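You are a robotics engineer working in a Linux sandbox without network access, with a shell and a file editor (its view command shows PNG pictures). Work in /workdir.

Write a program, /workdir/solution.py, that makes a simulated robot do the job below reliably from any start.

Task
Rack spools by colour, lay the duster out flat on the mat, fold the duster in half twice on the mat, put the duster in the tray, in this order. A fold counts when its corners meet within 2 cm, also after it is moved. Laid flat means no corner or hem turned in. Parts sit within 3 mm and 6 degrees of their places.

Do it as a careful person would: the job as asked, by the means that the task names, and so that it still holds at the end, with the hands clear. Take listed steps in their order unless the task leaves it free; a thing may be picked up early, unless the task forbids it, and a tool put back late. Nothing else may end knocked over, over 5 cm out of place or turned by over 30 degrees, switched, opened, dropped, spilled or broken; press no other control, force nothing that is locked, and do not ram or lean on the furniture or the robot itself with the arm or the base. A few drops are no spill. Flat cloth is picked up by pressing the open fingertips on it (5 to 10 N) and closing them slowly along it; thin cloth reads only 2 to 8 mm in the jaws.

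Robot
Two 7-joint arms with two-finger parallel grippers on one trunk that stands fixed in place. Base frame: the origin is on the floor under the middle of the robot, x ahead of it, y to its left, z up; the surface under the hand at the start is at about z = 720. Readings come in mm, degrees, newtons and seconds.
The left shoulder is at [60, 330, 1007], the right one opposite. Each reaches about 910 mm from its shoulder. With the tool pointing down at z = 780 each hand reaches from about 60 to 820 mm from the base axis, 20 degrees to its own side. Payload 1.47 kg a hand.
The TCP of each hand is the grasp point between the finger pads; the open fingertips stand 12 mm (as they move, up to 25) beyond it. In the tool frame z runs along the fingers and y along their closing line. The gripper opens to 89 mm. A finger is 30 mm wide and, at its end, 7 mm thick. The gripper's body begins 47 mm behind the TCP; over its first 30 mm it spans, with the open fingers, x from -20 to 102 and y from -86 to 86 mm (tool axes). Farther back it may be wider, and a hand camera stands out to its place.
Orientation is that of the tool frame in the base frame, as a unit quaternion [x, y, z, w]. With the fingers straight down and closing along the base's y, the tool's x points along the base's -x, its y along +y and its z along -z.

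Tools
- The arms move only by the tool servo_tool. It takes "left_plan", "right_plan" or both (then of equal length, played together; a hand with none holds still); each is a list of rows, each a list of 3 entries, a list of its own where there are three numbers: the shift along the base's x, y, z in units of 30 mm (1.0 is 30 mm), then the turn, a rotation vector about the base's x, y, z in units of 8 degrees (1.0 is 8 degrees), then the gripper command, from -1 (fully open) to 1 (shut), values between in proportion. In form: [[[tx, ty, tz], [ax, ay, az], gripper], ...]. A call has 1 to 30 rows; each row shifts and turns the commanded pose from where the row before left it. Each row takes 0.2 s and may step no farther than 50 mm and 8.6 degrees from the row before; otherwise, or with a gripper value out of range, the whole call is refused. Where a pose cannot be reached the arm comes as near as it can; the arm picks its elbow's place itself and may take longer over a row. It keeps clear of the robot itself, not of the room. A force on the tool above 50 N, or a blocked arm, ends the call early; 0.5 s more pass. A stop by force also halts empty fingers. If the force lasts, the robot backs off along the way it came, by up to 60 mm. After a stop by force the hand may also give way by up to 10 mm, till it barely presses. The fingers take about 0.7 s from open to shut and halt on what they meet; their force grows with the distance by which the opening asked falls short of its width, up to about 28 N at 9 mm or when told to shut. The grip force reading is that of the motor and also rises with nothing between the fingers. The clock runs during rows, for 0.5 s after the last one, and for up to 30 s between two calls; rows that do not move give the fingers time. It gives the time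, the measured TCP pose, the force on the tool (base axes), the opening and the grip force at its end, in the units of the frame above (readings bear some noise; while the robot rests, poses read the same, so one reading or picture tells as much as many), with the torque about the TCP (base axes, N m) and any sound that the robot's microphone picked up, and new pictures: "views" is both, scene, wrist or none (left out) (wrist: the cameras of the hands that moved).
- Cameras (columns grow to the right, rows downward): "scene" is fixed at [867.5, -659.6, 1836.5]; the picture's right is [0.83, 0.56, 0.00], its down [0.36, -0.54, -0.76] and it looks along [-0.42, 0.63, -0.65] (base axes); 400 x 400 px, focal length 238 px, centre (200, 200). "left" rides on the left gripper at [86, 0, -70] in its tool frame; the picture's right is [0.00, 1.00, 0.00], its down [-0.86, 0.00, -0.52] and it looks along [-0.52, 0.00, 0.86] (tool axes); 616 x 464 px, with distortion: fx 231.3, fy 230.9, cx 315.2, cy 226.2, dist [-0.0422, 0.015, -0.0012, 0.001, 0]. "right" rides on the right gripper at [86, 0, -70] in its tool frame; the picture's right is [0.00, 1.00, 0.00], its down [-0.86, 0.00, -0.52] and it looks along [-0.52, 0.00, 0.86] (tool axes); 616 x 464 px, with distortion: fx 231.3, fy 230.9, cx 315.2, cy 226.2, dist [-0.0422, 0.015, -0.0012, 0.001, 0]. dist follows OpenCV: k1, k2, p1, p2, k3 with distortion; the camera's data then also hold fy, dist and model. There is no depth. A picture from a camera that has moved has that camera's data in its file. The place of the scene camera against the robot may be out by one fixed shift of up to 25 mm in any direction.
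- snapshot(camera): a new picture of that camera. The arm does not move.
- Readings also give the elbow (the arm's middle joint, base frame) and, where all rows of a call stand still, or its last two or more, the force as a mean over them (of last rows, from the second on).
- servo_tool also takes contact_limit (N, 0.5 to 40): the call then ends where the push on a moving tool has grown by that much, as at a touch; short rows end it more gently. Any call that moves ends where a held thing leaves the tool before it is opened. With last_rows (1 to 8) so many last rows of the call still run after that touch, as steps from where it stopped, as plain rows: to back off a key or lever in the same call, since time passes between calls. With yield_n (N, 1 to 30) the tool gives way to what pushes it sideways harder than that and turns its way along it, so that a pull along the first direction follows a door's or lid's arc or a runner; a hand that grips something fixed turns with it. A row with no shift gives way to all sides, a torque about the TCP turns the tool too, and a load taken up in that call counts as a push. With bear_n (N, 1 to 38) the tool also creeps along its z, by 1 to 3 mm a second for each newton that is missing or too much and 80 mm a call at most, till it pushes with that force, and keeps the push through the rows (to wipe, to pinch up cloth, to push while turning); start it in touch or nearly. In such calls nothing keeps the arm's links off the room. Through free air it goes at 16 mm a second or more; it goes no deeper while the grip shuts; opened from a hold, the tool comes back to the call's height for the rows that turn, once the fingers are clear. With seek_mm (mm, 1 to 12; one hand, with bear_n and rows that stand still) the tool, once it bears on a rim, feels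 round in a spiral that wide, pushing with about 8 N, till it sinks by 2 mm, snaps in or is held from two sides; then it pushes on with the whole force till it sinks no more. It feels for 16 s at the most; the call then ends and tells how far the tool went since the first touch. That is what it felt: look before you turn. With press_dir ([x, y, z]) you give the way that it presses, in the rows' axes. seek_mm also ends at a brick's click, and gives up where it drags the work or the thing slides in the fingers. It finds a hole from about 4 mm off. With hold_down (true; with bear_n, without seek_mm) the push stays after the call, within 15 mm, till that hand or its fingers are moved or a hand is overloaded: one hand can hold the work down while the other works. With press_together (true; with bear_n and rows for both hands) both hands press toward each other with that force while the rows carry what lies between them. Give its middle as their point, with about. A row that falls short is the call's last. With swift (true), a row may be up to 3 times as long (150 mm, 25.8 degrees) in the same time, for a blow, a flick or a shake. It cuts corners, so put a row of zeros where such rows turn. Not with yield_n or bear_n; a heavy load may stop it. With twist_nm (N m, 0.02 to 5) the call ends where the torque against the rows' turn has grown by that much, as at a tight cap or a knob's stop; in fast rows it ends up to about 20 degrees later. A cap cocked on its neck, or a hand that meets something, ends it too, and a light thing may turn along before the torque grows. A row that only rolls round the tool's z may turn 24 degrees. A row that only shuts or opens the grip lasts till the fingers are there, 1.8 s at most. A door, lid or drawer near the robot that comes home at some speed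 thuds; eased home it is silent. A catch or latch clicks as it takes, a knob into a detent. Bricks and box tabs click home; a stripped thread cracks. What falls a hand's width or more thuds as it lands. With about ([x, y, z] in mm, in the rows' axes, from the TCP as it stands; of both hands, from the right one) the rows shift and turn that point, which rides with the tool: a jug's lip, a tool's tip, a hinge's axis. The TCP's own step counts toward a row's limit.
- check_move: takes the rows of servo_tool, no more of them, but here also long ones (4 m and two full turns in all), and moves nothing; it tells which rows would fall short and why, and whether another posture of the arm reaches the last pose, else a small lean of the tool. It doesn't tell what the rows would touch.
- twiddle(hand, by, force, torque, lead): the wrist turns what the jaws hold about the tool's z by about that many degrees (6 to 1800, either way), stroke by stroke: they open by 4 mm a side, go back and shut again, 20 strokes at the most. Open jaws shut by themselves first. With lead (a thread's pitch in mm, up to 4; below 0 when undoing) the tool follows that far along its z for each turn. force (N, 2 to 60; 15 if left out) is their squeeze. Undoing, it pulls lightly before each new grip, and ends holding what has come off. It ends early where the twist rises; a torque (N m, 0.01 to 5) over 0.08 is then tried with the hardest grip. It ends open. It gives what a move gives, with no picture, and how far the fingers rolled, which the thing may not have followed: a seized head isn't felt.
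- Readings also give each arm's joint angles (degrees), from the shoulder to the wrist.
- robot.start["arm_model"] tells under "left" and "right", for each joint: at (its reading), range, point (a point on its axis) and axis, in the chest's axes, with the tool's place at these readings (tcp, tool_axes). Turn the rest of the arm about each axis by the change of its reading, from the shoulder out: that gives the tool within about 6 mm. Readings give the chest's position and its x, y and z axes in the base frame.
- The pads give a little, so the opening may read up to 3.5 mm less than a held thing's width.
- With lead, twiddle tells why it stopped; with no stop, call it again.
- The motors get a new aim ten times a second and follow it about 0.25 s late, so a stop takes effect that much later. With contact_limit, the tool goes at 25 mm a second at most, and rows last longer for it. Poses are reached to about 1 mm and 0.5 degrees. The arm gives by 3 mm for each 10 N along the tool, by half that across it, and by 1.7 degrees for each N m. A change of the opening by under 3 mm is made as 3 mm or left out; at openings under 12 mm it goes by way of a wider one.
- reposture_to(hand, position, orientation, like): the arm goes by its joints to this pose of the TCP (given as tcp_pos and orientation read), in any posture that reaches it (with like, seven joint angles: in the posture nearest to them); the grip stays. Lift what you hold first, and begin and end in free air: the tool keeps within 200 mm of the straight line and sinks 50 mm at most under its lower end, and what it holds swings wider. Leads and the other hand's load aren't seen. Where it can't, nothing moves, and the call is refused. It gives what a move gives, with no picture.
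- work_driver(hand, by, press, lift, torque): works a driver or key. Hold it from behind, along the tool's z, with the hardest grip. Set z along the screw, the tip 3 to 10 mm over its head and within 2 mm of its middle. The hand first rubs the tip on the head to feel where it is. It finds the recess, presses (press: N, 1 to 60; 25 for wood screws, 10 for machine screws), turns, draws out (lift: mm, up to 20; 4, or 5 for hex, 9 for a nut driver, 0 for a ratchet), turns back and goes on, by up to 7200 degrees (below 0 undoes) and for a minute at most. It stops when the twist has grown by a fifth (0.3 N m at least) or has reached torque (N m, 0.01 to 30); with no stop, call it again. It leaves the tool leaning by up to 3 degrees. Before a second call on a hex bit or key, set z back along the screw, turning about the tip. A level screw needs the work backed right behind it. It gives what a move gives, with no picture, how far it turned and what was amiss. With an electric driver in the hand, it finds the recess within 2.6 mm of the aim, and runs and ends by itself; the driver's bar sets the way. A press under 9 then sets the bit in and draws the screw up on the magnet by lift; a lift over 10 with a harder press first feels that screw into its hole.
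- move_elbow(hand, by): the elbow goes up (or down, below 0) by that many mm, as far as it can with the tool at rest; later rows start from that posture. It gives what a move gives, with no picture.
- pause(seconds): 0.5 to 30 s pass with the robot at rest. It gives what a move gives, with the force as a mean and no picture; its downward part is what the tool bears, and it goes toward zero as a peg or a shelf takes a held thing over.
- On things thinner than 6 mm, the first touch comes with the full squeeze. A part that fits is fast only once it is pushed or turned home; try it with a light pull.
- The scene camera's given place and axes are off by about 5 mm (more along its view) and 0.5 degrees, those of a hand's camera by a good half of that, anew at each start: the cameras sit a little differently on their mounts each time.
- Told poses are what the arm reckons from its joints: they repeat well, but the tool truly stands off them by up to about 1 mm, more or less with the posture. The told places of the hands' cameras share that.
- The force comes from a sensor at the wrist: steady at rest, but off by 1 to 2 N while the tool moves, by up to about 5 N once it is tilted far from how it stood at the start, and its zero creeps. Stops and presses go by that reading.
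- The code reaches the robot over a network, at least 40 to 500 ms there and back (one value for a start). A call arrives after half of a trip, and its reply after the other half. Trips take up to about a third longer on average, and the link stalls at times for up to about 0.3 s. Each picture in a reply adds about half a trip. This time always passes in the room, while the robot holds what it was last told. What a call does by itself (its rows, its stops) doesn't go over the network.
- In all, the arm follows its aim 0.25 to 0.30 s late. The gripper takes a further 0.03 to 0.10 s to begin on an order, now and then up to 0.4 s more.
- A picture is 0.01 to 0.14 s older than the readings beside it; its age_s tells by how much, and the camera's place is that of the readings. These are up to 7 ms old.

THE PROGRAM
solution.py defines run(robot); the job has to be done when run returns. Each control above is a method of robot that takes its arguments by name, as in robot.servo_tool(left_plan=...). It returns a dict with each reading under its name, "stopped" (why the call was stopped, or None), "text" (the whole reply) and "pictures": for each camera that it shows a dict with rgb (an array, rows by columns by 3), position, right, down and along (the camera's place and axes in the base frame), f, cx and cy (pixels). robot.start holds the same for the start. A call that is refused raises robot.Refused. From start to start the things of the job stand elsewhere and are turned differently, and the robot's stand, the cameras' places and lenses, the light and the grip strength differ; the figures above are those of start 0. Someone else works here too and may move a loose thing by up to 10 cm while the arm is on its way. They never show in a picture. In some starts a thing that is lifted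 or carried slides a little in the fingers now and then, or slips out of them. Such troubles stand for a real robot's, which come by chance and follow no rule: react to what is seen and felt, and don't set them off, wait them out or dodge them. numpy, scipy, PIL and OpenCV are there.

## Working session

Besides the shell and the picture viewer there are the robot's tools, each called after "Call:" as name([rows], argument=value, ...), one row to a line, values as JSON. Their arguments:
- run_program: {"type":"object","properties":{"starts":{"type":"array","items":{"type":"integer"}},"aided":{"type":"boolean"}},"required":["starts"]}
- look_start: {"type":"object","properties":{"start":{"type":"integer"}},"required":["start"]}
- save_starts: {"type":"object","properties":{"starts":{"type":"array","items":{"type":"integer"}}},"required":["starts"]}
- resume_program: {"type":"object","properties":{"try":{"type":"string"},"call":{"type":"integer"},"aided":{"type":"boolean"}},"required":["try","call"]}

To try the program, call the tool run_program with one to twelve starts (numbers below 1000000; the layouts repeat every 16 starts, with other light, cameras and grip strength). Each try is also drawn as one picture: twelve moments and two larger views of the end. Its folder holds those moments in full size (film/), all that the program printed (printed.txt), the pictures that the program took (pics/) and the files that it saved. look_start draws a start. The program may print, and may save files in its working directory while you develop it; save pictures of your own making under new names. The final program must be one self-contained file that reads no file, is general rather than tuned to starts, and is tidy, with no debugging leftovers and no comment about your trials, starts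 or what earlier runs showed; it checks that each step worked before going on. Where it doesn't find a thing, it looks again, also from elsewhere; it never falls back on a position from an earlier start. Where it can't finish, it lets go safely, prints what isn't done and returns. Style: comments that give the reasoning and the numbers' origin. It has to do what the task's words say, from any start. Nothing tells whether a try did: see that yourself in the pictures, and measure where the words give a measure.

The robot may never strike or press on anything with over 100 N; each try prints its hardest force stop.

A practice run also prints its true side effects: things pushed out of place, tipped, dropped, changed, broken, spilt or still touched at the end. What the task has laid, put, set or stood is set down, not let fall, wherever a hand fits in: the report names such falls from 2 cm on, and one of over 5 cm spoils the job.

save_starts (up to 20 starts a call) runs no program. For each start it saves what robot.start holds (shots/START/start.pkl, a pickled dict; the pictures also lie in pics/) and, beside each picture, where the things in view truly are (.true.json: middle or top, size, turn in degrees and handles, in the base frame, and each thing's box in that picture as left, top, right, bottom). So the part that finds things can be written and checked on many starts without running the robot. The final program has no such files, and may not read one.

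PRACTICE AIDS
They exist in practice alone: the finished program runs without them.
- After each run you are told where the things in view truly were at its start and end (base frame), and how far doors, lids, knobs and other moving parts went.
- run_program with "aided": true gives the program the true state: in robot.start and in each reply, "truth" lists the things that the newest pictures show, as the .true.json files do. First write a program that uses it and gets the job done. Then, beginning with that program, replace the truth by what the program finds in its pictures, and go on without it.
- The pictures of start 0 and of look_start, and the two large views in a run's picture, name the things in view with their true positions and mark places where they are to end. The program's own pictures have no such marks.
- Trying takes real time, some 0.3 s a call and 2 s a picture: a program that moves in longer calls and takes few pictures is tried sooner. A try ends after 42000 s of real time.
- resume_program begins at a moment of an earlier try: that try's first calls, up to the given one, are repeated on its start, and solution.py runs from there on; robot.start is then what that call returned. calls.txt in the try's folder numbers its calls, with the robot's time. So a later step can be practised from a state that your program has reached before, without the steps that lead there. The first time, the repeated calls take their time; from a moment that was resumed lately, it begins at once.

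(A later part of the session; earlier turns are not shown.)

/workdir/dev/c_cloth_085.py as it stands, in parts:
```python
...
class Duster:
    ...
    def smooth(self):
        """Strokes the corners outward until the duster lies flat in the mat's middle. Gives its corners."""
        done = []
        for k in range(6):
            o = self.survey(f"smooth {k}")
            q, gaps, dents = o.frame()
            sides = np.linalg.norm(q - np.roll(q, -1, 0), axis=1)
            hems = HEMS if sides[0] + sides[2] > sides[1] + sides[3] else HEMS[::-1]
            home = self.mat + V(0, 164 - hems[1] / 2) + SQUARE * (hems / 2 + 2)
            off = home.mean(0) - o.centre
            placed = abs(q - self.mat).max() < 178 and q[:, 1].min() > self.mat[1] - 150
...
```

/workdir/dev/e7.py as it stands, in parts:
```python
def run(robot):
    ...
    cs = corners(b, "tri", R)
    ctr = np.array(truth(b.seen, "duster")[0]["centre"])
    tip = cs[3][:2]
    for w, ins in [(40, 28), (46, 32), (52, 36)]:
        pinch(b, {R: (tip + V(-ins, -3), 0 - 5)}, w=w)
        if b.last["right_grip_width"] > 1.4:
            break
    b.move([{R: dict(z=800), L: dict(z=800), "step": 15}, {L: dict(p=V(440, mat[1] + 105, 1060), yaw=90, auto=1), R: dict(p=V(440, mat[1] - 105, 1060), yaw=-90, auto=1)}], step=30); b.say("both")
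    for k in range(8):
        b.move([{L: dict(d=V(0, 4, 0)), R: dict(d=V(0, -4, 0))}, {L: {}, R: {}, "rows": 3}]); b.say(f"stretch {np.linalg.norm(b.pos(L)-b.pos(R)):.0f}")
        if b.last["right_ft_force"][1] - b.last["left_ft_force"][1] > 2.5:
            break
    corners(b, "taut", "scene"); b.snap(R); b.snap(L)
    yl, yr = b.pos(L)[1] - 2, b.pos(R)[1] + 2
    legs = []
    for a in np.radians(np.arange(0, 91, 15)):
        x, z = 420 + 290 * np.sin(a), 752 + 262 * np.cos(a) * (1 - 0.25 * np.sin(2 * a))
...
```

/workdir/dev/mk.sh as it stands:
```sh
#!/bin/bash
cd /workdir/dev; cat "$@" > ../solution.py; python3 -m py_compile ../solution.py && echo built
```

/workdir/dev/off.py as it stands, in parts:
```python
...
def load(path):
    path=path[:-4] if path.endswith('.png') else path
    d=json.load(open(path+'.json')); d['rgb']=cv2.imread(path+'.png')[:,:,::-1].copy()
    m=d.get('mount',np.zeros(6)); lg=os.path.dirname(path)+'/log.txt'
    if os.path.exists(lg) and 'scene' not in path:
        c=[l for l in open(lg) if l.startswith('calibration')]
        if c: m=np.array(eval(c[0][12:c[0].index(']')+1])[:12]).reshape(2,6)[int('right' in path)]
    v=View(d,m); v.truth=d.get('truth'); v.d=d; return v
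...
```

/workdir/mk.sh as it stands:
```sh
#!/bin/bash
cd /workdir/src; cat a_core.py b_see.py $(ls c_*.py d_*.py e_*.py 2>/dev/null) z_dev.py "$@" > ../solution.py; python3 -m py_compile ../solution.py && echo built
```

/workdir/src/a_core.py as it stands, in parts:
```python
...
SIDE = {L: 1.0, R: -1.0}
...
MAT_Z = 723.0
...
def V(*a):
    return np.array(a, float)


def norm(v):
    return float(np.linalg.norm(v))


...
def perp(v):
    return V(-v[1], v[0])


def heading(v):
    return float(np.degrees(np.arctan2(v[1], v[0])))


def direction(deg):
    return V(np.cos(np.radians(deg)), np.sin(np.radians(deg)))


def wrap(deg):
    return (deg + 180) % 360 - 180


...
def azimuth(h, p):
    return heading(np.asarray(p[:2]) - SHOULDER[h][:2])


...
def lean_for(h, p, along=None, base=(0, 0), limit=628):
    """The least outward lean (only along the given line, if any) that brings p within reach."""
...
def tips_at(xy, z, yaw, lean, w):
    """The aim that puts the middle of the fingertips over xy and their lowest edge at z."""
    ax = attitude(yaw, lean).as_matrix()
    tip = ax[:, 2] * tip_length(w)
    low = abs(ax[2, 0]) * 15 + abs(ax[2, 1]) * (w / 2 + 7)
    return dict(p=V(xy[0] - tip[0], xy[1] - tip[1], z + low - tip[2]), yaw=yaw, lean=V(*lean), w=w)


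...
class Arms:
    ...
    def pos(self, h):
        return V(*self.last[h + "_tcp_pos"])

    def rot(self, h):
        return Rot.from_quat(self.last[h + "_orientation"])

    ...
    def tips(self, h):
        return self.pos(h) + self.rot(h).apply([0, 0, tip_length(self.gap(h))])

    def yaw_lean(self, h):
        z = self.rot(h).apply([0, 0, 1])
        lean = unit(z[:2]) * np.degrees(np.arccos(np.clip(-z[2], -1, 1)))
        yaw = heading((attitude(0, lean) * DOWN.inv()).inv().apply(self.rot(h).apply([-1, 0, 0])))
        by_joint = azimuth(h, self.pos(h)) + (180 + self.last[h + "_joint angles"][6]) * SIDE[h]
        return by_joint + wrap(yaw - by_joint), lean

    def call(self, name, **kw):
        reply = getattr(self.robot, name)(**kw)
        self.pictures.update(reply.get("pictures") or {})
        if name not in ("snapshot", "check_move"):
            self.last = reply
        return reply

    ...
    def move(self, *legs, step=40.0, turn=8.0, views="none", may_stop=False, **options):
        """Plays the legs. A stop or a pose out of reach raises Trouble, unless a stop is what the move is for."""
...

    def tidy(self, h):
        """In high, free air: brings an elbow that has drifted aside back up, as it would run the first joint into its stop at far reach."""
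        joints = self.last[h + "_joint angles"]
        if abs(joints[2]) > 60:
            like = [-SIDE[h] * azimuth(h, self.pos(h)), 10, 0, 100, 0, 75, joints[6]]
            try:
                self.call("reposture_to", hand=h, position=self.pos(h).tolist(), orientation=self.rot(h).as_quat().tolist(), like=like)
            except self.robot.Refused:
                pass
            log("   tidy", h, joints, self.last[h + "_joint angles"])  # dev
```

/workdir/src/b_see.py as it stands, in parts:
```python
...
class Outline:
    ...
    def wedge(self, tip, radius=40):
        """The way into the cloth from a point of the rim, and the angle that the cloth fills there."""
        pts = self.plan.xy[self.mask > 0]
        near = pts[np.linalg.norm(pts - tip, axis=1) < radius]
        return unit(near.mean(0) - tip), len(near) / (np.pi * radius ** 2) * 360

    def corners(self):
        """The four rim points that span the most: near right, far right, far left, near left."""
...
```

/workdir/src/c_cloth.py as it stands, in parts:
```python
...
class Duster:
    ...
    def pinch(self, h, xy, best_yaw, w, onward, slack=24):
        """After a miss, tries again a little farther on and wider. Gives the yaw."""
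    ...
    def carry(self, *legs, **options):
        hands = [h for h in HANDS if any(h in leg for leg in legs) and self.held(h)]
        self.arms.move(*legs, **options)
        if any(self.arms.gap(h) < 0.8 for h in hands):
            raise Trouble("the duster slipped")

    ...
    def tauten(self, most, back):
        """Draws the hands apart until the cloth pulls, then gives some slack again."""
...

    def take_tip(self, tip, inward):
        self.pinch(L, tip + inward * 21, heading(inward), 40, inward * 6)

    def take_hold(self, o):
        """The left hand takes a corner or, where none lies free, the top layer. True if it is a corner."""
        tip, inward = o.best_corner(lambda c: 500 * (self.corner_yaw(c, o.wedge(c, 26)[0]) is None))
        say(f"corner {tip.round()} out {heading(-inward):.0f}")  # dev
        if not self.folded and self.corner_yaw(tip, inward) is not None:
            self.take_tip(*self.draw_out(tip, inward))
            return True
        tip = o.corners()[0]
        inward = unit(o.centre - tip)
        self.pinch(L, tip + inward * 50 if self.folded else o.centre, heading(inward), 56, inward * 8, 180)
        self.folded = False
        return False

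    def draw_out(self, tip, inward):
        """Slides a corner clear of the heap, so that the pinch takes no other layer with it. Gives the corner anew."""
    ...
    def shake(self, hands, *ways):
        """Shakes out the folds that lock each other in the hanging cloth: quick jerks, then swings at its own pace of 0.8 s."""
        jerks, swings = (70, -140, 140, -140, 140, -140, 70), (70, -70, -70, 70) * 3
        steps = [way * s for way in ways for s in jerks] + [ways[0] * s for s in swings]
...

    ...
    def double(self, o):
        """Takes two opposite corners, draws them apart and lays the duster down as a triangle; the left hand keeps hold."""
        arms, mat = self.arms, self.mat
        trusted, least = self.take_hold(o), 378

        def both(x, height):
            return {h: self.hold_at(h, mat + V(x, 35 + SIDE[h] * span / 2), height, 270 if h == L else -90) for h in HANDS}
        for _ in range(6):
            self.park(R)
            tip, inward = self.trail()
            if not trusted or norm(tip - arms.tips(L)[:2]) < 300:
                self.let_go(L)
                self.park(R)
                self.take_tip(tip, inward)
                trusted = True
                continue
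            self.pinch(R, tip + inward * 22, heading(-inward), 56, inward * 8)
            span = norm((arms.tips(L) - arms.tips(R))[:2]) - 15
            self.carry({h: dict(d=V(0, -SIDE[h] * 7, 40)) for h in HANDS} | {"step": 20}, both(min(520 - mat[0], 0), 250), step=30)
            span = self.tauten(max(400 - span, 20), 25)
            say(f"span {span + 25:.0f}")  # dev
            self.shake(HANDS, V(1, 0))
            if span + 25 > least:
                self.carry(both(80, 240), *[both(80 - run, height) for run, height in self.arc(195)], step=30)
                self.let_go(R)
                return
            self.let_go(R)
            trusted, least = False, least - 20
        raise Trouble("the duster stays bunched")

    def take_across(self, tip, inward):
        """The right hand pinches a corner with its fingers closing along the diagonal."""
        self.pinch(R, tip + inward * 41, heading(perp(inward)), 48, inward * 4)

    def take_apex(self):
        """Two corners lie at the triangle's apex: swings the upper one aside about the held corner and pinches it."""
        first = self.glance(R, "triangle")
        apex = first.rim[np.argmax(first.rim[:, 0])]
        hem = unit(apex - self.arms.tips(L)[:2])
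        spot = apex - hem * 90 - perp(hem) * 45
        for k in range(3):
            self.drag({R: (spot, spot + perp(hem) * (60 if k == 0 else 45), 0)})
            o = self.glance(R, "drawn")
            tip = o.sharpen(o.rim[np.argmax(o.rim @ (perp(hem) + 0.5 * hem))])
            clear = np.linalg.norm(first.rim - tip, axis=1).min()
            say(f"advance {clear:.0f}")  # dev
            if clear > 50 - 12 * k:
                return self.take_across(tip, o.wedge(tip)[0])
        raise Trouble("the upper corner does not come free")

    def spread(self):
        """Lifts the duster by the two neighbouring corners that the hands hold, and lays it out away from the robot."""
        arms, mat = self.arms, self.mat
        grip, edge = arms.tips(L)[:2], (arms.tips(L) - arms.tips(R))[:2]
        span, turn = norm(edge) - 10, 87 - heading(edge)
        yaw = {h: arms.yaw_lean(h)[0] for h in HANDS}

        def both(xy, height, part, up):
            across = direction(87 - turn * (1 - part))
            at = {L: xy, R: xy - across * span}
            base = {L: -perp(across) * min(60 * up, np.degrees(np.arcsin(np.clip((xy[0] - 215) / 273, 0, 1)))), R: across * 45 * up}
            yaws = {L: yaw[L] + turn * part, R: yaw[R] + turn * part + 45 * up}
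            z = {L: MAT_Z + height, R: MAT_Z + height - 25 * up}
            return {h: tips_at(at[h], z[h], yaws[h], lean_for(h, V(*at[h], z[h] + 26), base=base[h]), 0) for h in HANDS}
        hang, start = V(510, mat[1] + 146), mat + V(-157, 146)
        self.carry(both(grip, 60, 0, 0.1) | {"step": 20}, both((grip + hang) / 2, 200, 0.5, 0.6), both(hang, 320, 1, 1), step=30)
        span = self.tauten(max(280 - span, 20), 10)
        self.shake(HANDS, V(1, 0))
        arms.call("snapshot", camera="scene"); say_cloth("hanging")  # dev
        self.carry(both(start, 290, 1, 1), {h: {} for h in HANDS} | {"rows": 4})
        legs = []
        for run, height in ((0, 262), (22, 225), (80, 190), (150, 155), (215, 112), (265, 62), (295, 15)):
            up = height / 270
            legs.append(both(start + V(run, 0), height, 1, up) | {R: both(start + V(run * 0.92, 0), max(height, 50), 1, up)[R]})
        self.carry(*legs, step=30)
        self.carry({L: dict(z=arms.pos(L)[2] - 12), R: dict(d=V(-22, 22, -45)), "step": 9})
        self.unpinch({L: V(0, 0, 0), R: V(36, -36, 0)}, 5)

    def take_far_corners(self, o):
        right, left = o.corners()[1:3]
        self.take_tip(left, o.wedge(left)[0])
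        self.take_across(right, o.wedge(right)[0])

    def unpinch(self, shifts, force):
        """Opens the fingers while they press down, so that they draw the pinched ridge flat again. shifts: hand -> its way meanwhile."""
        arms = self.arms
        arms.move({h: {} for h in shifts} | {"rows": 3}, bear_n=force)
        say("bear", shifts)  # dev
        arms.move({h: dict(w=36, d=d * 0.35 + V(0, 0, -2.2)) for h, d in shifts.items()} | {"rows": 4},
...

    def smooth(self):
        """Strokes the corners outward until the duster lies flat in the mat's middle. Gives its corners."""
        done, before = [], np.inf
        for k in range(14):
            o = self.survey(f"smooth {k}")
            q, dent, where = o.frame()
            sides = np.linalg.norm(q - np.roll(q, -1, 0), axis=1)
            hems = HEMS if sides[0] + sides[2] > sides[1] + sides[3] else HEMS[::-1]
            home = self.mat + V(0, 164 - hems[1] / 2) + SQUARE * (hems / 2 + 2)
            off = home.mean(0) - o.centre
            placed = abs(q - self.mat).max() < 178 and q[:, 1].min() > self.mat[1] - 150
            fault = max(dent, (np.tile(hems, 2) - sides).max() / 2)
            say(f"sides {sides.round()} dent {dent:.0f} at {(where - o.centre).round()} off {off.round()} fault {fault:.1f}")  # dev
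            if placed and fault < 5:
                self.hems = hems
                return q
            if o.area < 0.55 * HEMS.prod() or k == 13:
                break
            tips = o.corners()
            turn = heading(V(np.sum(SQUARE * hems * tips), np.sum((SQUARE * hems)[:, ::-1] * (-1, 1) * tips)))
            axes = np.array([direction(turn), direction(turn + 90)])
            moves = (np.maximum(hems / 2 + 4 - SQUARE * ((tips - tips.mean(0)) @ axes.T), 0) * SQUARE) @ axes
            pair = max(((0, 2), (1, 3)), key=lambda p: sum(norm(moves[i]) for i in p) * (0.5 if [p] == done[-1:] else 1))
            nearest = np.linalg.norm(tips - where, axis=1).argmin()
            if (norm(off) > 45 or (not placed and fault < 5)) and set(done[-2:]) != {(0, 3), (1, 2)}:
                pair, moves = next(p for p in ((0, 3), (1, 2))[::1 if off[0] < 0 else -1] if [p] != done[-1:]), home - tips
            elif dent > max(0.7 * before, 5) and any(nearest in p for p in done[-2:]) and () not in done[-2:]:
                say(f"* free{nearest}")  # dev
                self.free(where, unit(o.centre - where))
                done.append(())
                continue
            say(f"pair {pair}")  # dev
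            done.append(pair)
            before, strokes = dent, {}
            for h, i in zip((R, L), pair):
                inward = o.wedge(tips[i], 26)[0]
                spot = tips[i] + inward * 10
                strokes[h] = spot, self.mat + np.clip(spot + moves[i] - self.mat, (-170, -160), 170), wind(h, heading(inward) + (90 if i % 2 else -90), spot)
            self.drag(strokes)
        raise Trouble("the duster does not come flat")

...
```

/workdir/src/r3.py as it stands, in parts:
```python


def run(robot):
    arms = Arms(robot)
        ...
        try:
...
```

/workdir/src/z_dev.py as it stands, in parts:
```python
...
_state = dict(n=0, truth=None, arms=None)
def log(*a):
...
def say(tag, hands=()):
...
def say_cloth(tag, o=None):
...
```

```bash
cd /workdir; python3 - <<'P'
import pickle
d=pickle.load(open('shots/0/start.pkl','rb'))
for h in ('left','right'):
    m=d['arm_model'][h]
    print(h, m if not isinstance(m,dict) else {k:(v if k!='joints' else [(j['at'],j['range']) for j in v]) for k,v in m.items()})
P
```

```text
left {'at': [39.98, -11.15, -13.03, 120.45, -2.67, 70.45, -151.93], 'range': [[-175.0, 175.0], [-116.0, 118.0], [-175.0, 175.0], [-3.0, 181.0], [-175.0, 175.0], [-95.0, 178.0], [-175.0, 175.0]], 'point': [[60.0, 330.0, 0.0], [60.0, 330.0, 0.0], [16.6, 366.4, 287.5], [62.6, 343.2, 297.4], [372.0, 182.3, 255.6], [372.0, 182.3, 255.6], [439.0, 146.6, 158.6]], 'axis': [[0.0, 0.0, -1.0], [0.6425, 0.7663, 0.0], [0.1482, -0.1242, -0.9811], [0.4563, 0.8887, -0.0436], [-0.8315, 0.4434, 0.3348], [0.4706, 0.8823, 0.0003], [0.0, -0.0003, 1.0]], 'slides': [False, False, False, False, False, False, False], 'tcp': [439.0, 146.7, 8.8], 'tool_axes': [[-1.0, 0.0, 0.0], [0.0, 1.0, 0.0003], [0.0, 0.0003, -1.0]]}
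right {'at': [84.78, -24.81, -50.24, 116.92, -19.16, 80.0, -139.26], 'range': [[-175.0, 175.0], [-116.0, 118.0], [-175.0, 175.0], [-3.0, 181.0], [-175.0, 175.0], [-95.0, 178.0], [-175.0, 175.0]], 'point': [[60.0, -330.0, 0.0], [60.0, -330.0, 0.0], [48.8, -452.5, 265.9], [91.8, -425.8, 280.0], [373.7, -216.8, 293.4], [373.7, -216.8, 293.4], [431.5, -167.2, 196.5]], 'axis': [[0.0, 0.0, 1.0], [-0.9958, 0.0911, 0.0], [-0.0382, -0.4179, 0.9077], [-0.5734, 0.7531, 0.3226], [0.747, 0.6423, -0.1717], [-0.6521, 0.7582, -0.0008], [0.0021, 0.0007, -1.0]], 'slides': [False, False, False, False, False, False, False], 'tcp': [431.8, -167.1, 46.7], 'tool_axes': [[-1.0, 0.0007, -0.0021], [0.0007, 1.0, 0.0007], [0.0021, 0.0007, -1.0]]}
```

```bash
cd /workdir && python3 - <<'P'
import re
s=open('src/c_cloth.py').read()
# tip pinch for either hand
s=s.replace('''    def take_tip(self, tip, inward):
        self.pinch(L, tip + inward * 21, heading(inward), 40, inward * 6)
''','''    def take_tip(self, h, tip, inward):
        self.pinch(h, tip + inward * 21, heading(inward), 40, inward * 6)
''')
s=s.replace("self.take_tip(*self.draw_out(tip, inward))","self.take_tip(L, *self.draw_out(tip, inward))")
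s=s.replace("self.take_tip(tip, inward)","self.take_tip(L, tip, inward)")
a=s.index("    def take_across"); b=s.index("    def take_apex")
s=s[:a]+s[b:]
s=s.replace("return self.take_across(tip, o.wedge(tip)[0])","return self.take_tip(R, tip, o.wedge(tip)[0])")
a=s.index("    def spread"); b=s.index("    def smooth")
s=s[:a]+'''    def spread(self):
        """Lifts the duster by the two neighbouring corners that the hands hold, and lays it out away from the robot."""
        arms, mat = self.arms, self.mat
        grip, edge = arms.tips(L)[:2], (arms.tips(L) - arms.tips(R))[:2]
        span, turn = norm(edge) - 10, 90 - heading(edge)
        yaw = {h: arms.yaw_lean(h)[0] for h in HANDS}

        def both(xy, height, part, up):
            across = direction(90 - turn * (1 - part))
            at = {L: xy, R: xy - across * span}
            base = {h: -perp(across) * min(55 * up, np.degrees(np.arcsin(np.clip((at[h][0] - 215) / 273, 0, 1)))) for h in HANDS}
            return {h: tips_at(at[h], MAT_Z + height, yaw[h] + turn * part, lean_for(h, V(*at[h], MAT_Z + height + 26), base=base[h]), 0) for h in HANDS}
        hang, start = V(510, mat[1] + 146), mat + V(-157, 146)
        self.carry(both(grip, 60, 0, 0.1) | {"step": 20}, both((grip + hang) / 2, 200, 0.5, 0.6), both(hang, 320, 1, 1), step=30)
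        span = self.tauten(max(280 - span, 20), 10)
        self.shake(HANDS, V(1, 0))
        arms.call("snapshot", camera="scene"); say_cloth("hanging"); say_joints()  # dev
        self.carry(both(start, 290, 1, 1), {h: {} for h in HANDS} | {"rows": 4})
        say_joints()  # dev
        path = ((0, 262), (22, 225), (80, 190), (150, 155), (215, 112), (265, 62), (295, 15))
        self.carry(*[both(start + V(run, 0), height, 1, height / 270) for run, height in path], step=30)
        self.carry({h: dict(d=V(0, 0, -12)) for h in HANDS}, step=9)
        self.unpinch(5)

    def take_far_corners(self, o):
        for h, tip in zip((L, R), o.corners()[[2, 1]]):
            self.take_tip(h, tip, o.wedge(tip)[0])

    def unpinch(self, force):
        """Opens the fingers while they press down, so that they draw the pinched ridge flat again."""
        arms = self.arms
        arms.move({h: {} for h in HANDS} | {"rows": 3}, bear_n=force)
        say("bear", HANDS)  # dev
        arms.move(*[{h: dict(w=w, d=V(0, 0, -2.2)) for h in HANDS} | {"rows": rows} for w, rows in ((36, 4), (50, 3))], may_stop=True)
        say("unpinch", HANDS)  # dev
        arms.move({h: dict(d=V(0, 0, 90)) for h in HANDS}, may_stop=True)

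'''+s[b:]
s=s.replace("for k in range(14):","for k in range(8):").replace("k == 13:","k == 7:")
a=s.index("            elif dent > max(0.7"); b=s.index('            say(f"pair {pair}")')
s=s[:a]+s[b:]
s=s.replace("            nearest = np.linalg.norm(tips - where, axis=1).argmin()\n","")
s=s.replace("            before, strokes = dent, {}","            strokes = {}").replace("done, before = [], np.inf","done = []")
open('src/c_cloth.py','w').write(s)

s=open('src/a_core.py').read()
a=s.index("    def tidy")
s=s[:a]+'''    def tidy(self, h):
        """In high, free air: puts right an elbow that has drifted aside or a wrist that has turned over; either would soon meet a joint's stop."""
        joints, p = self.last[h + "_joint angles"], self.pos(h)
        if abs(joints[2]) > 60 or abs(joints[4]) > 75:
            like = [-SIDE[h] * azimuth(h, p), 10, 0, 100, 0, 75, wrap((self.yaw_lean(h)[0] - azimuth(h, p)) * SIDE[h] - 180)]
            try:
                self.call("reposture_to", hand=h, position=p.tolist(), orientation=self.rot(h).as_quat().tolist(), like=like)
            except self.robot.Refused:
                pass
            log("   tidy", h, joints, self.last[h + "_joint angles"])  # dev
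'''
open('src/a_core.py','w').write(s)
s=open('src/z_dev.py').read()
s+='''

def say_joints():
    a = _state["arms"]
    log("   joints", *[np.round(a.last[h + "_joint angles"]).astype(int).tolist() for h in HANDS])
'''
open('src/z_dev.py','w').write(s)
P
grep -n "def trail" -A8 src/c_cloth.py | head -12; python3 dev/sm.py 086 | cut -c1-330
```

```text
195:    def trail(self):
196-        """Hangs the duster from the left hand and trails it over the mat; gives the far tip, which then is a corner, and the way in."""
197-        arms, mat = self.arms, self.mat
198-        hang = V(470, mat[1] + 20)
199-        lean = lean_for(L, V(*hang + (70, -70), MAT_Z + 456))
200-        self.carry({L: dict(d=V(0, 0, 48)), "step": 20}, {L: self.hold_at(L, arms.tips(L)[:2] * 0.6 + hang * 0.4, 300, arms.yaw_lean(L)[0])},
201-                   {L: tips_at(hang, MAT_Z + 430, 270, lean, 0)})
202-        self.shake([L], V(1, 0), V(0, 1))
203-        start = mat + V(-70, -100)
== 0:
  @10 .26 g2.1 len379 g2.4 span400 tri@42 adv59 g2.4 @67=.96/f10 p13 @74=1.0/f3 FLAT
  @80 1.0 * relay g2.1 g2.4 @103=.97/f12 p13 @110=1.0/f2 FLAT
  @116 1.0 * relay g2.4 g2.4 @140=.96/f21 p13 @147=1.0/f3 FLAT
  @153 1.0 * relay g2.1 g2.4 @176=.98/f21 p13 @183=1.0/f3 FLAT
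== 1:
  @10 .31 g2.0 len373 g2.7 span388 tri@42 adv19 adv45 g2.3 @75=.93/f24 p13 @82=.98/f14 p02 @89=1.0/f13 * free3 g2.0 @102=.52/f123 X(duster does not come flat)
  @107 .52 g0.4 g2.3 len352 g2.0 span378 tri@145 adv54 g1.2 g2.0 @175=.92/f20 p13 @182=.92/f19 p02 @189=.98/f9 p13 @196=1.0/f3 FLAT
== 2:
  @9 .28 g2.6 len358 g0.0 g2.6 span364 len381 g1.9 len372 g2.9 span390 tri@78 adv57 g1.9 @104=.92/f51 p13 @111=.99/f4 FLAT
  @116 .99 * relay g2.6 g2.6 @139=.9/f62 p13 @146=.96/f40 p02 @153=.97/f39 * free1 g1.9 @166=.37/f96 X(duster does not come flat)
  @173 .37 g2.6 len348 g2.9 span392 tri@198 ~200 R 29 5 ~201 R 5 4 ~202 R 3 3 ~203 R 3 -9 X(a hand has no room for its move) ~203 L 3 3 ~206 R 14 4
== 3:
  @10 .24 g2.5 len379 g2.8 span399 tri@43 adv38 adv65 g2.5 @76=.92/f34 p13 @83=.97/f13 p02 @90=.98/f14 * free1 g2.0 @103=.44/f108 X(duster does not come flat)
  @110 .44 g2.0 len377 g2.5 span394 tri@136 adv51 g2.8 @161=.93/f37 p13 @168=.97/f40 * free1 g2.0 @181=.35/f106 X(duster does not come flat)
== 4:
  @10 .29 g2.0 len382 g2.4 span396 tri@42 adv56 g2.0 @67=.95/f46 p13 @74=1.0/f3 FLAT
  @81 1.0 * relay g6.0 g2.4 @104=.92/f62 p13 @111=.93/f66 * free1 g6.0 @124=.33/f116 X(duster does not come flat)
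  @130 .33 g2.7 len364 g2.0 span393 tri@155 ~160 R 15 3 ~161 R 4 4 adv19 ~167 R 15 8 adv30 ~174 R 15 8 adv40 g2.7 @194=.83/f45 p13 @201=.98/f11 p02 @208=.98/f9 * free1 g2.0 @221=.42/f97 X(duster does not come flat)
== 5:
  @9 .31 g2.0 len382 g2.5 span395 tri@41 adv64 g3.2 @66=.89/f52 p13 @73=.88/f53 * free1 g2.0 @86=.32/f124 X(duster does not come flat)
  @92 .32 g2.0 len346 g2.0 span399 tri@117 adv18 adv52 g2.8 !144 left hand out of reach, approached as far as the arm ca X(out of reach) !145 left hand out of reach, approached as far as the arm ca !146 left hand out of reach, approached as far as the arm ca !149 left hand out of reach, approached as far as the arm ca !150 left 
== 6:
  @9 .27 g2.0 len367 g11.6 span395 tri@41 ~44 R 26 3 ~45 R 3 3 ~46 R 0 0 ~47 R 0 0 adv13 adv23 adv24 X(upper corner does not come free)
  @71 .51 g2.0 len326 g3.2 span381 tri@97 adv14 adv23 adv25 X(upper corner does not come free)
  @128 .41 ~132 L 8 8 ~133 L 7 7 ~134 L 5 5 g2.4 len377 g2.4 span391 tri@161 adv22 adv29 adv52 g2.8 @200=.95/f13 p13 @207=.99/f9 * free1 g2.4 @220=.43/f89 X(duster does not come flat)
== 7:
  @9 .31 g2.0 len382 g2.3 span394 tri@42 adv54 g2.0 @68=.94/f44 p13 @75=1.0/f3 FLAT
  @81 1.0 * relay g2.3 g2.0 @104=.9/f21 p13 @111=1.0/f4 FLAT
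  @117 1.0 * relay g7.3 g2.6 @141=.93/f41 p13 @148=1.0/f7 p02 @155=1.0/f2 FLAT
  @161 1.0 * relay g2.0 g2.0 @184=.91/f41 p13 @191=1.0/f5 FLAT
== 8:
  @10 .29 g2.0 len377 g2.5 span394 tri@42 adv64 g2.8 @68=.94/f11 p13 @75=1.0/f2 FLAT
  @81 1.0 * relay g2.0 g2.5 @104=.97/f18 p13 @111=1.0/f3 FLAT
  @117 1.0 * relay g5.6 g2.5 @140=.92/f59 p13 @147=.91/f44 * free1 g2.0 @160=.37/f106 X(duster does not come flat)
  @166 .37 g2.0 len314 g3.6 span333 len351 g2.5 len366 g2.5 span390 tri@223 adv37 adv39 g2.8 @256=.88/f53 p13 @263=1.0/f3 FLAT
== 10:
  @9 .27 g1.6 len385 g2.4 span402 tri@41 adv58 g2.0 !55 stopped in row 7 (left hand): the held thing left the to @67=.37/f77 X(duster does not come flat)
  @73 .37 ~79 L 8 8 g2.0 len324 !97 stopped in row 2 (right hand): the held thing left the t g2.4 span362 len342 g2.0 len361 g2.8 span384 tri@140 adv47 adv66 g2.8 ~168 L 30 4 ~168 R 30 4 ~169 L 3 3 ~169 R 3 3 ~170 L 3 3 ~170 R 3 3 @172=.73/f40 p02 @179=.79/f44 * free2 g1.6 !189 stopped in row 14 (left hand): the held thing left 
== 11:
  @9 .3 g2.3 len355 !32 stopped in row 5 (right hand): the held thing left the t g0.7 g2.0 span362 len385 g2.0 len360 g2.3 span386 tri@78 adv58 g2.9 @104=.94/f40 p13 @111=1.0/f5 p02 @118=1.0/f4 FLAT
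  @124 1.0 * relay g2.0 g2.9 @147=.92/f38 p13 @154=1.0/f6 p02 @161=1.0/f5 * free1 g2.3 @174=.46/f120 X(duster does not come flat)
== 14:
  @10 .27 g2.0 len373 g2.4 span394 tri@42 adv41 adv58 g2.4 @74=.93/f46 p13 @81=1.0/f3 FLAT
  @87 1.0 * relay g2.7 g2.4 @111=.9/f51 p13 @118=.98/f36 * free1 g2.7 @131=.4/f90 X(duster does not come flat)
  @137 .4 g2.7 len372 g2.7 span392 tri@163 adv45 adv61 g1.4 g2.7 @200=.74/f50 p13 @207=.95/f45 * free1 g2.7 @220=.29/f98 X(duster does not come flat)
```

```bash
cd /workdir && ./mk.sh r3.py && cp src/c_cloth.py dev/c_cloth_087.py
```

```text
built
```

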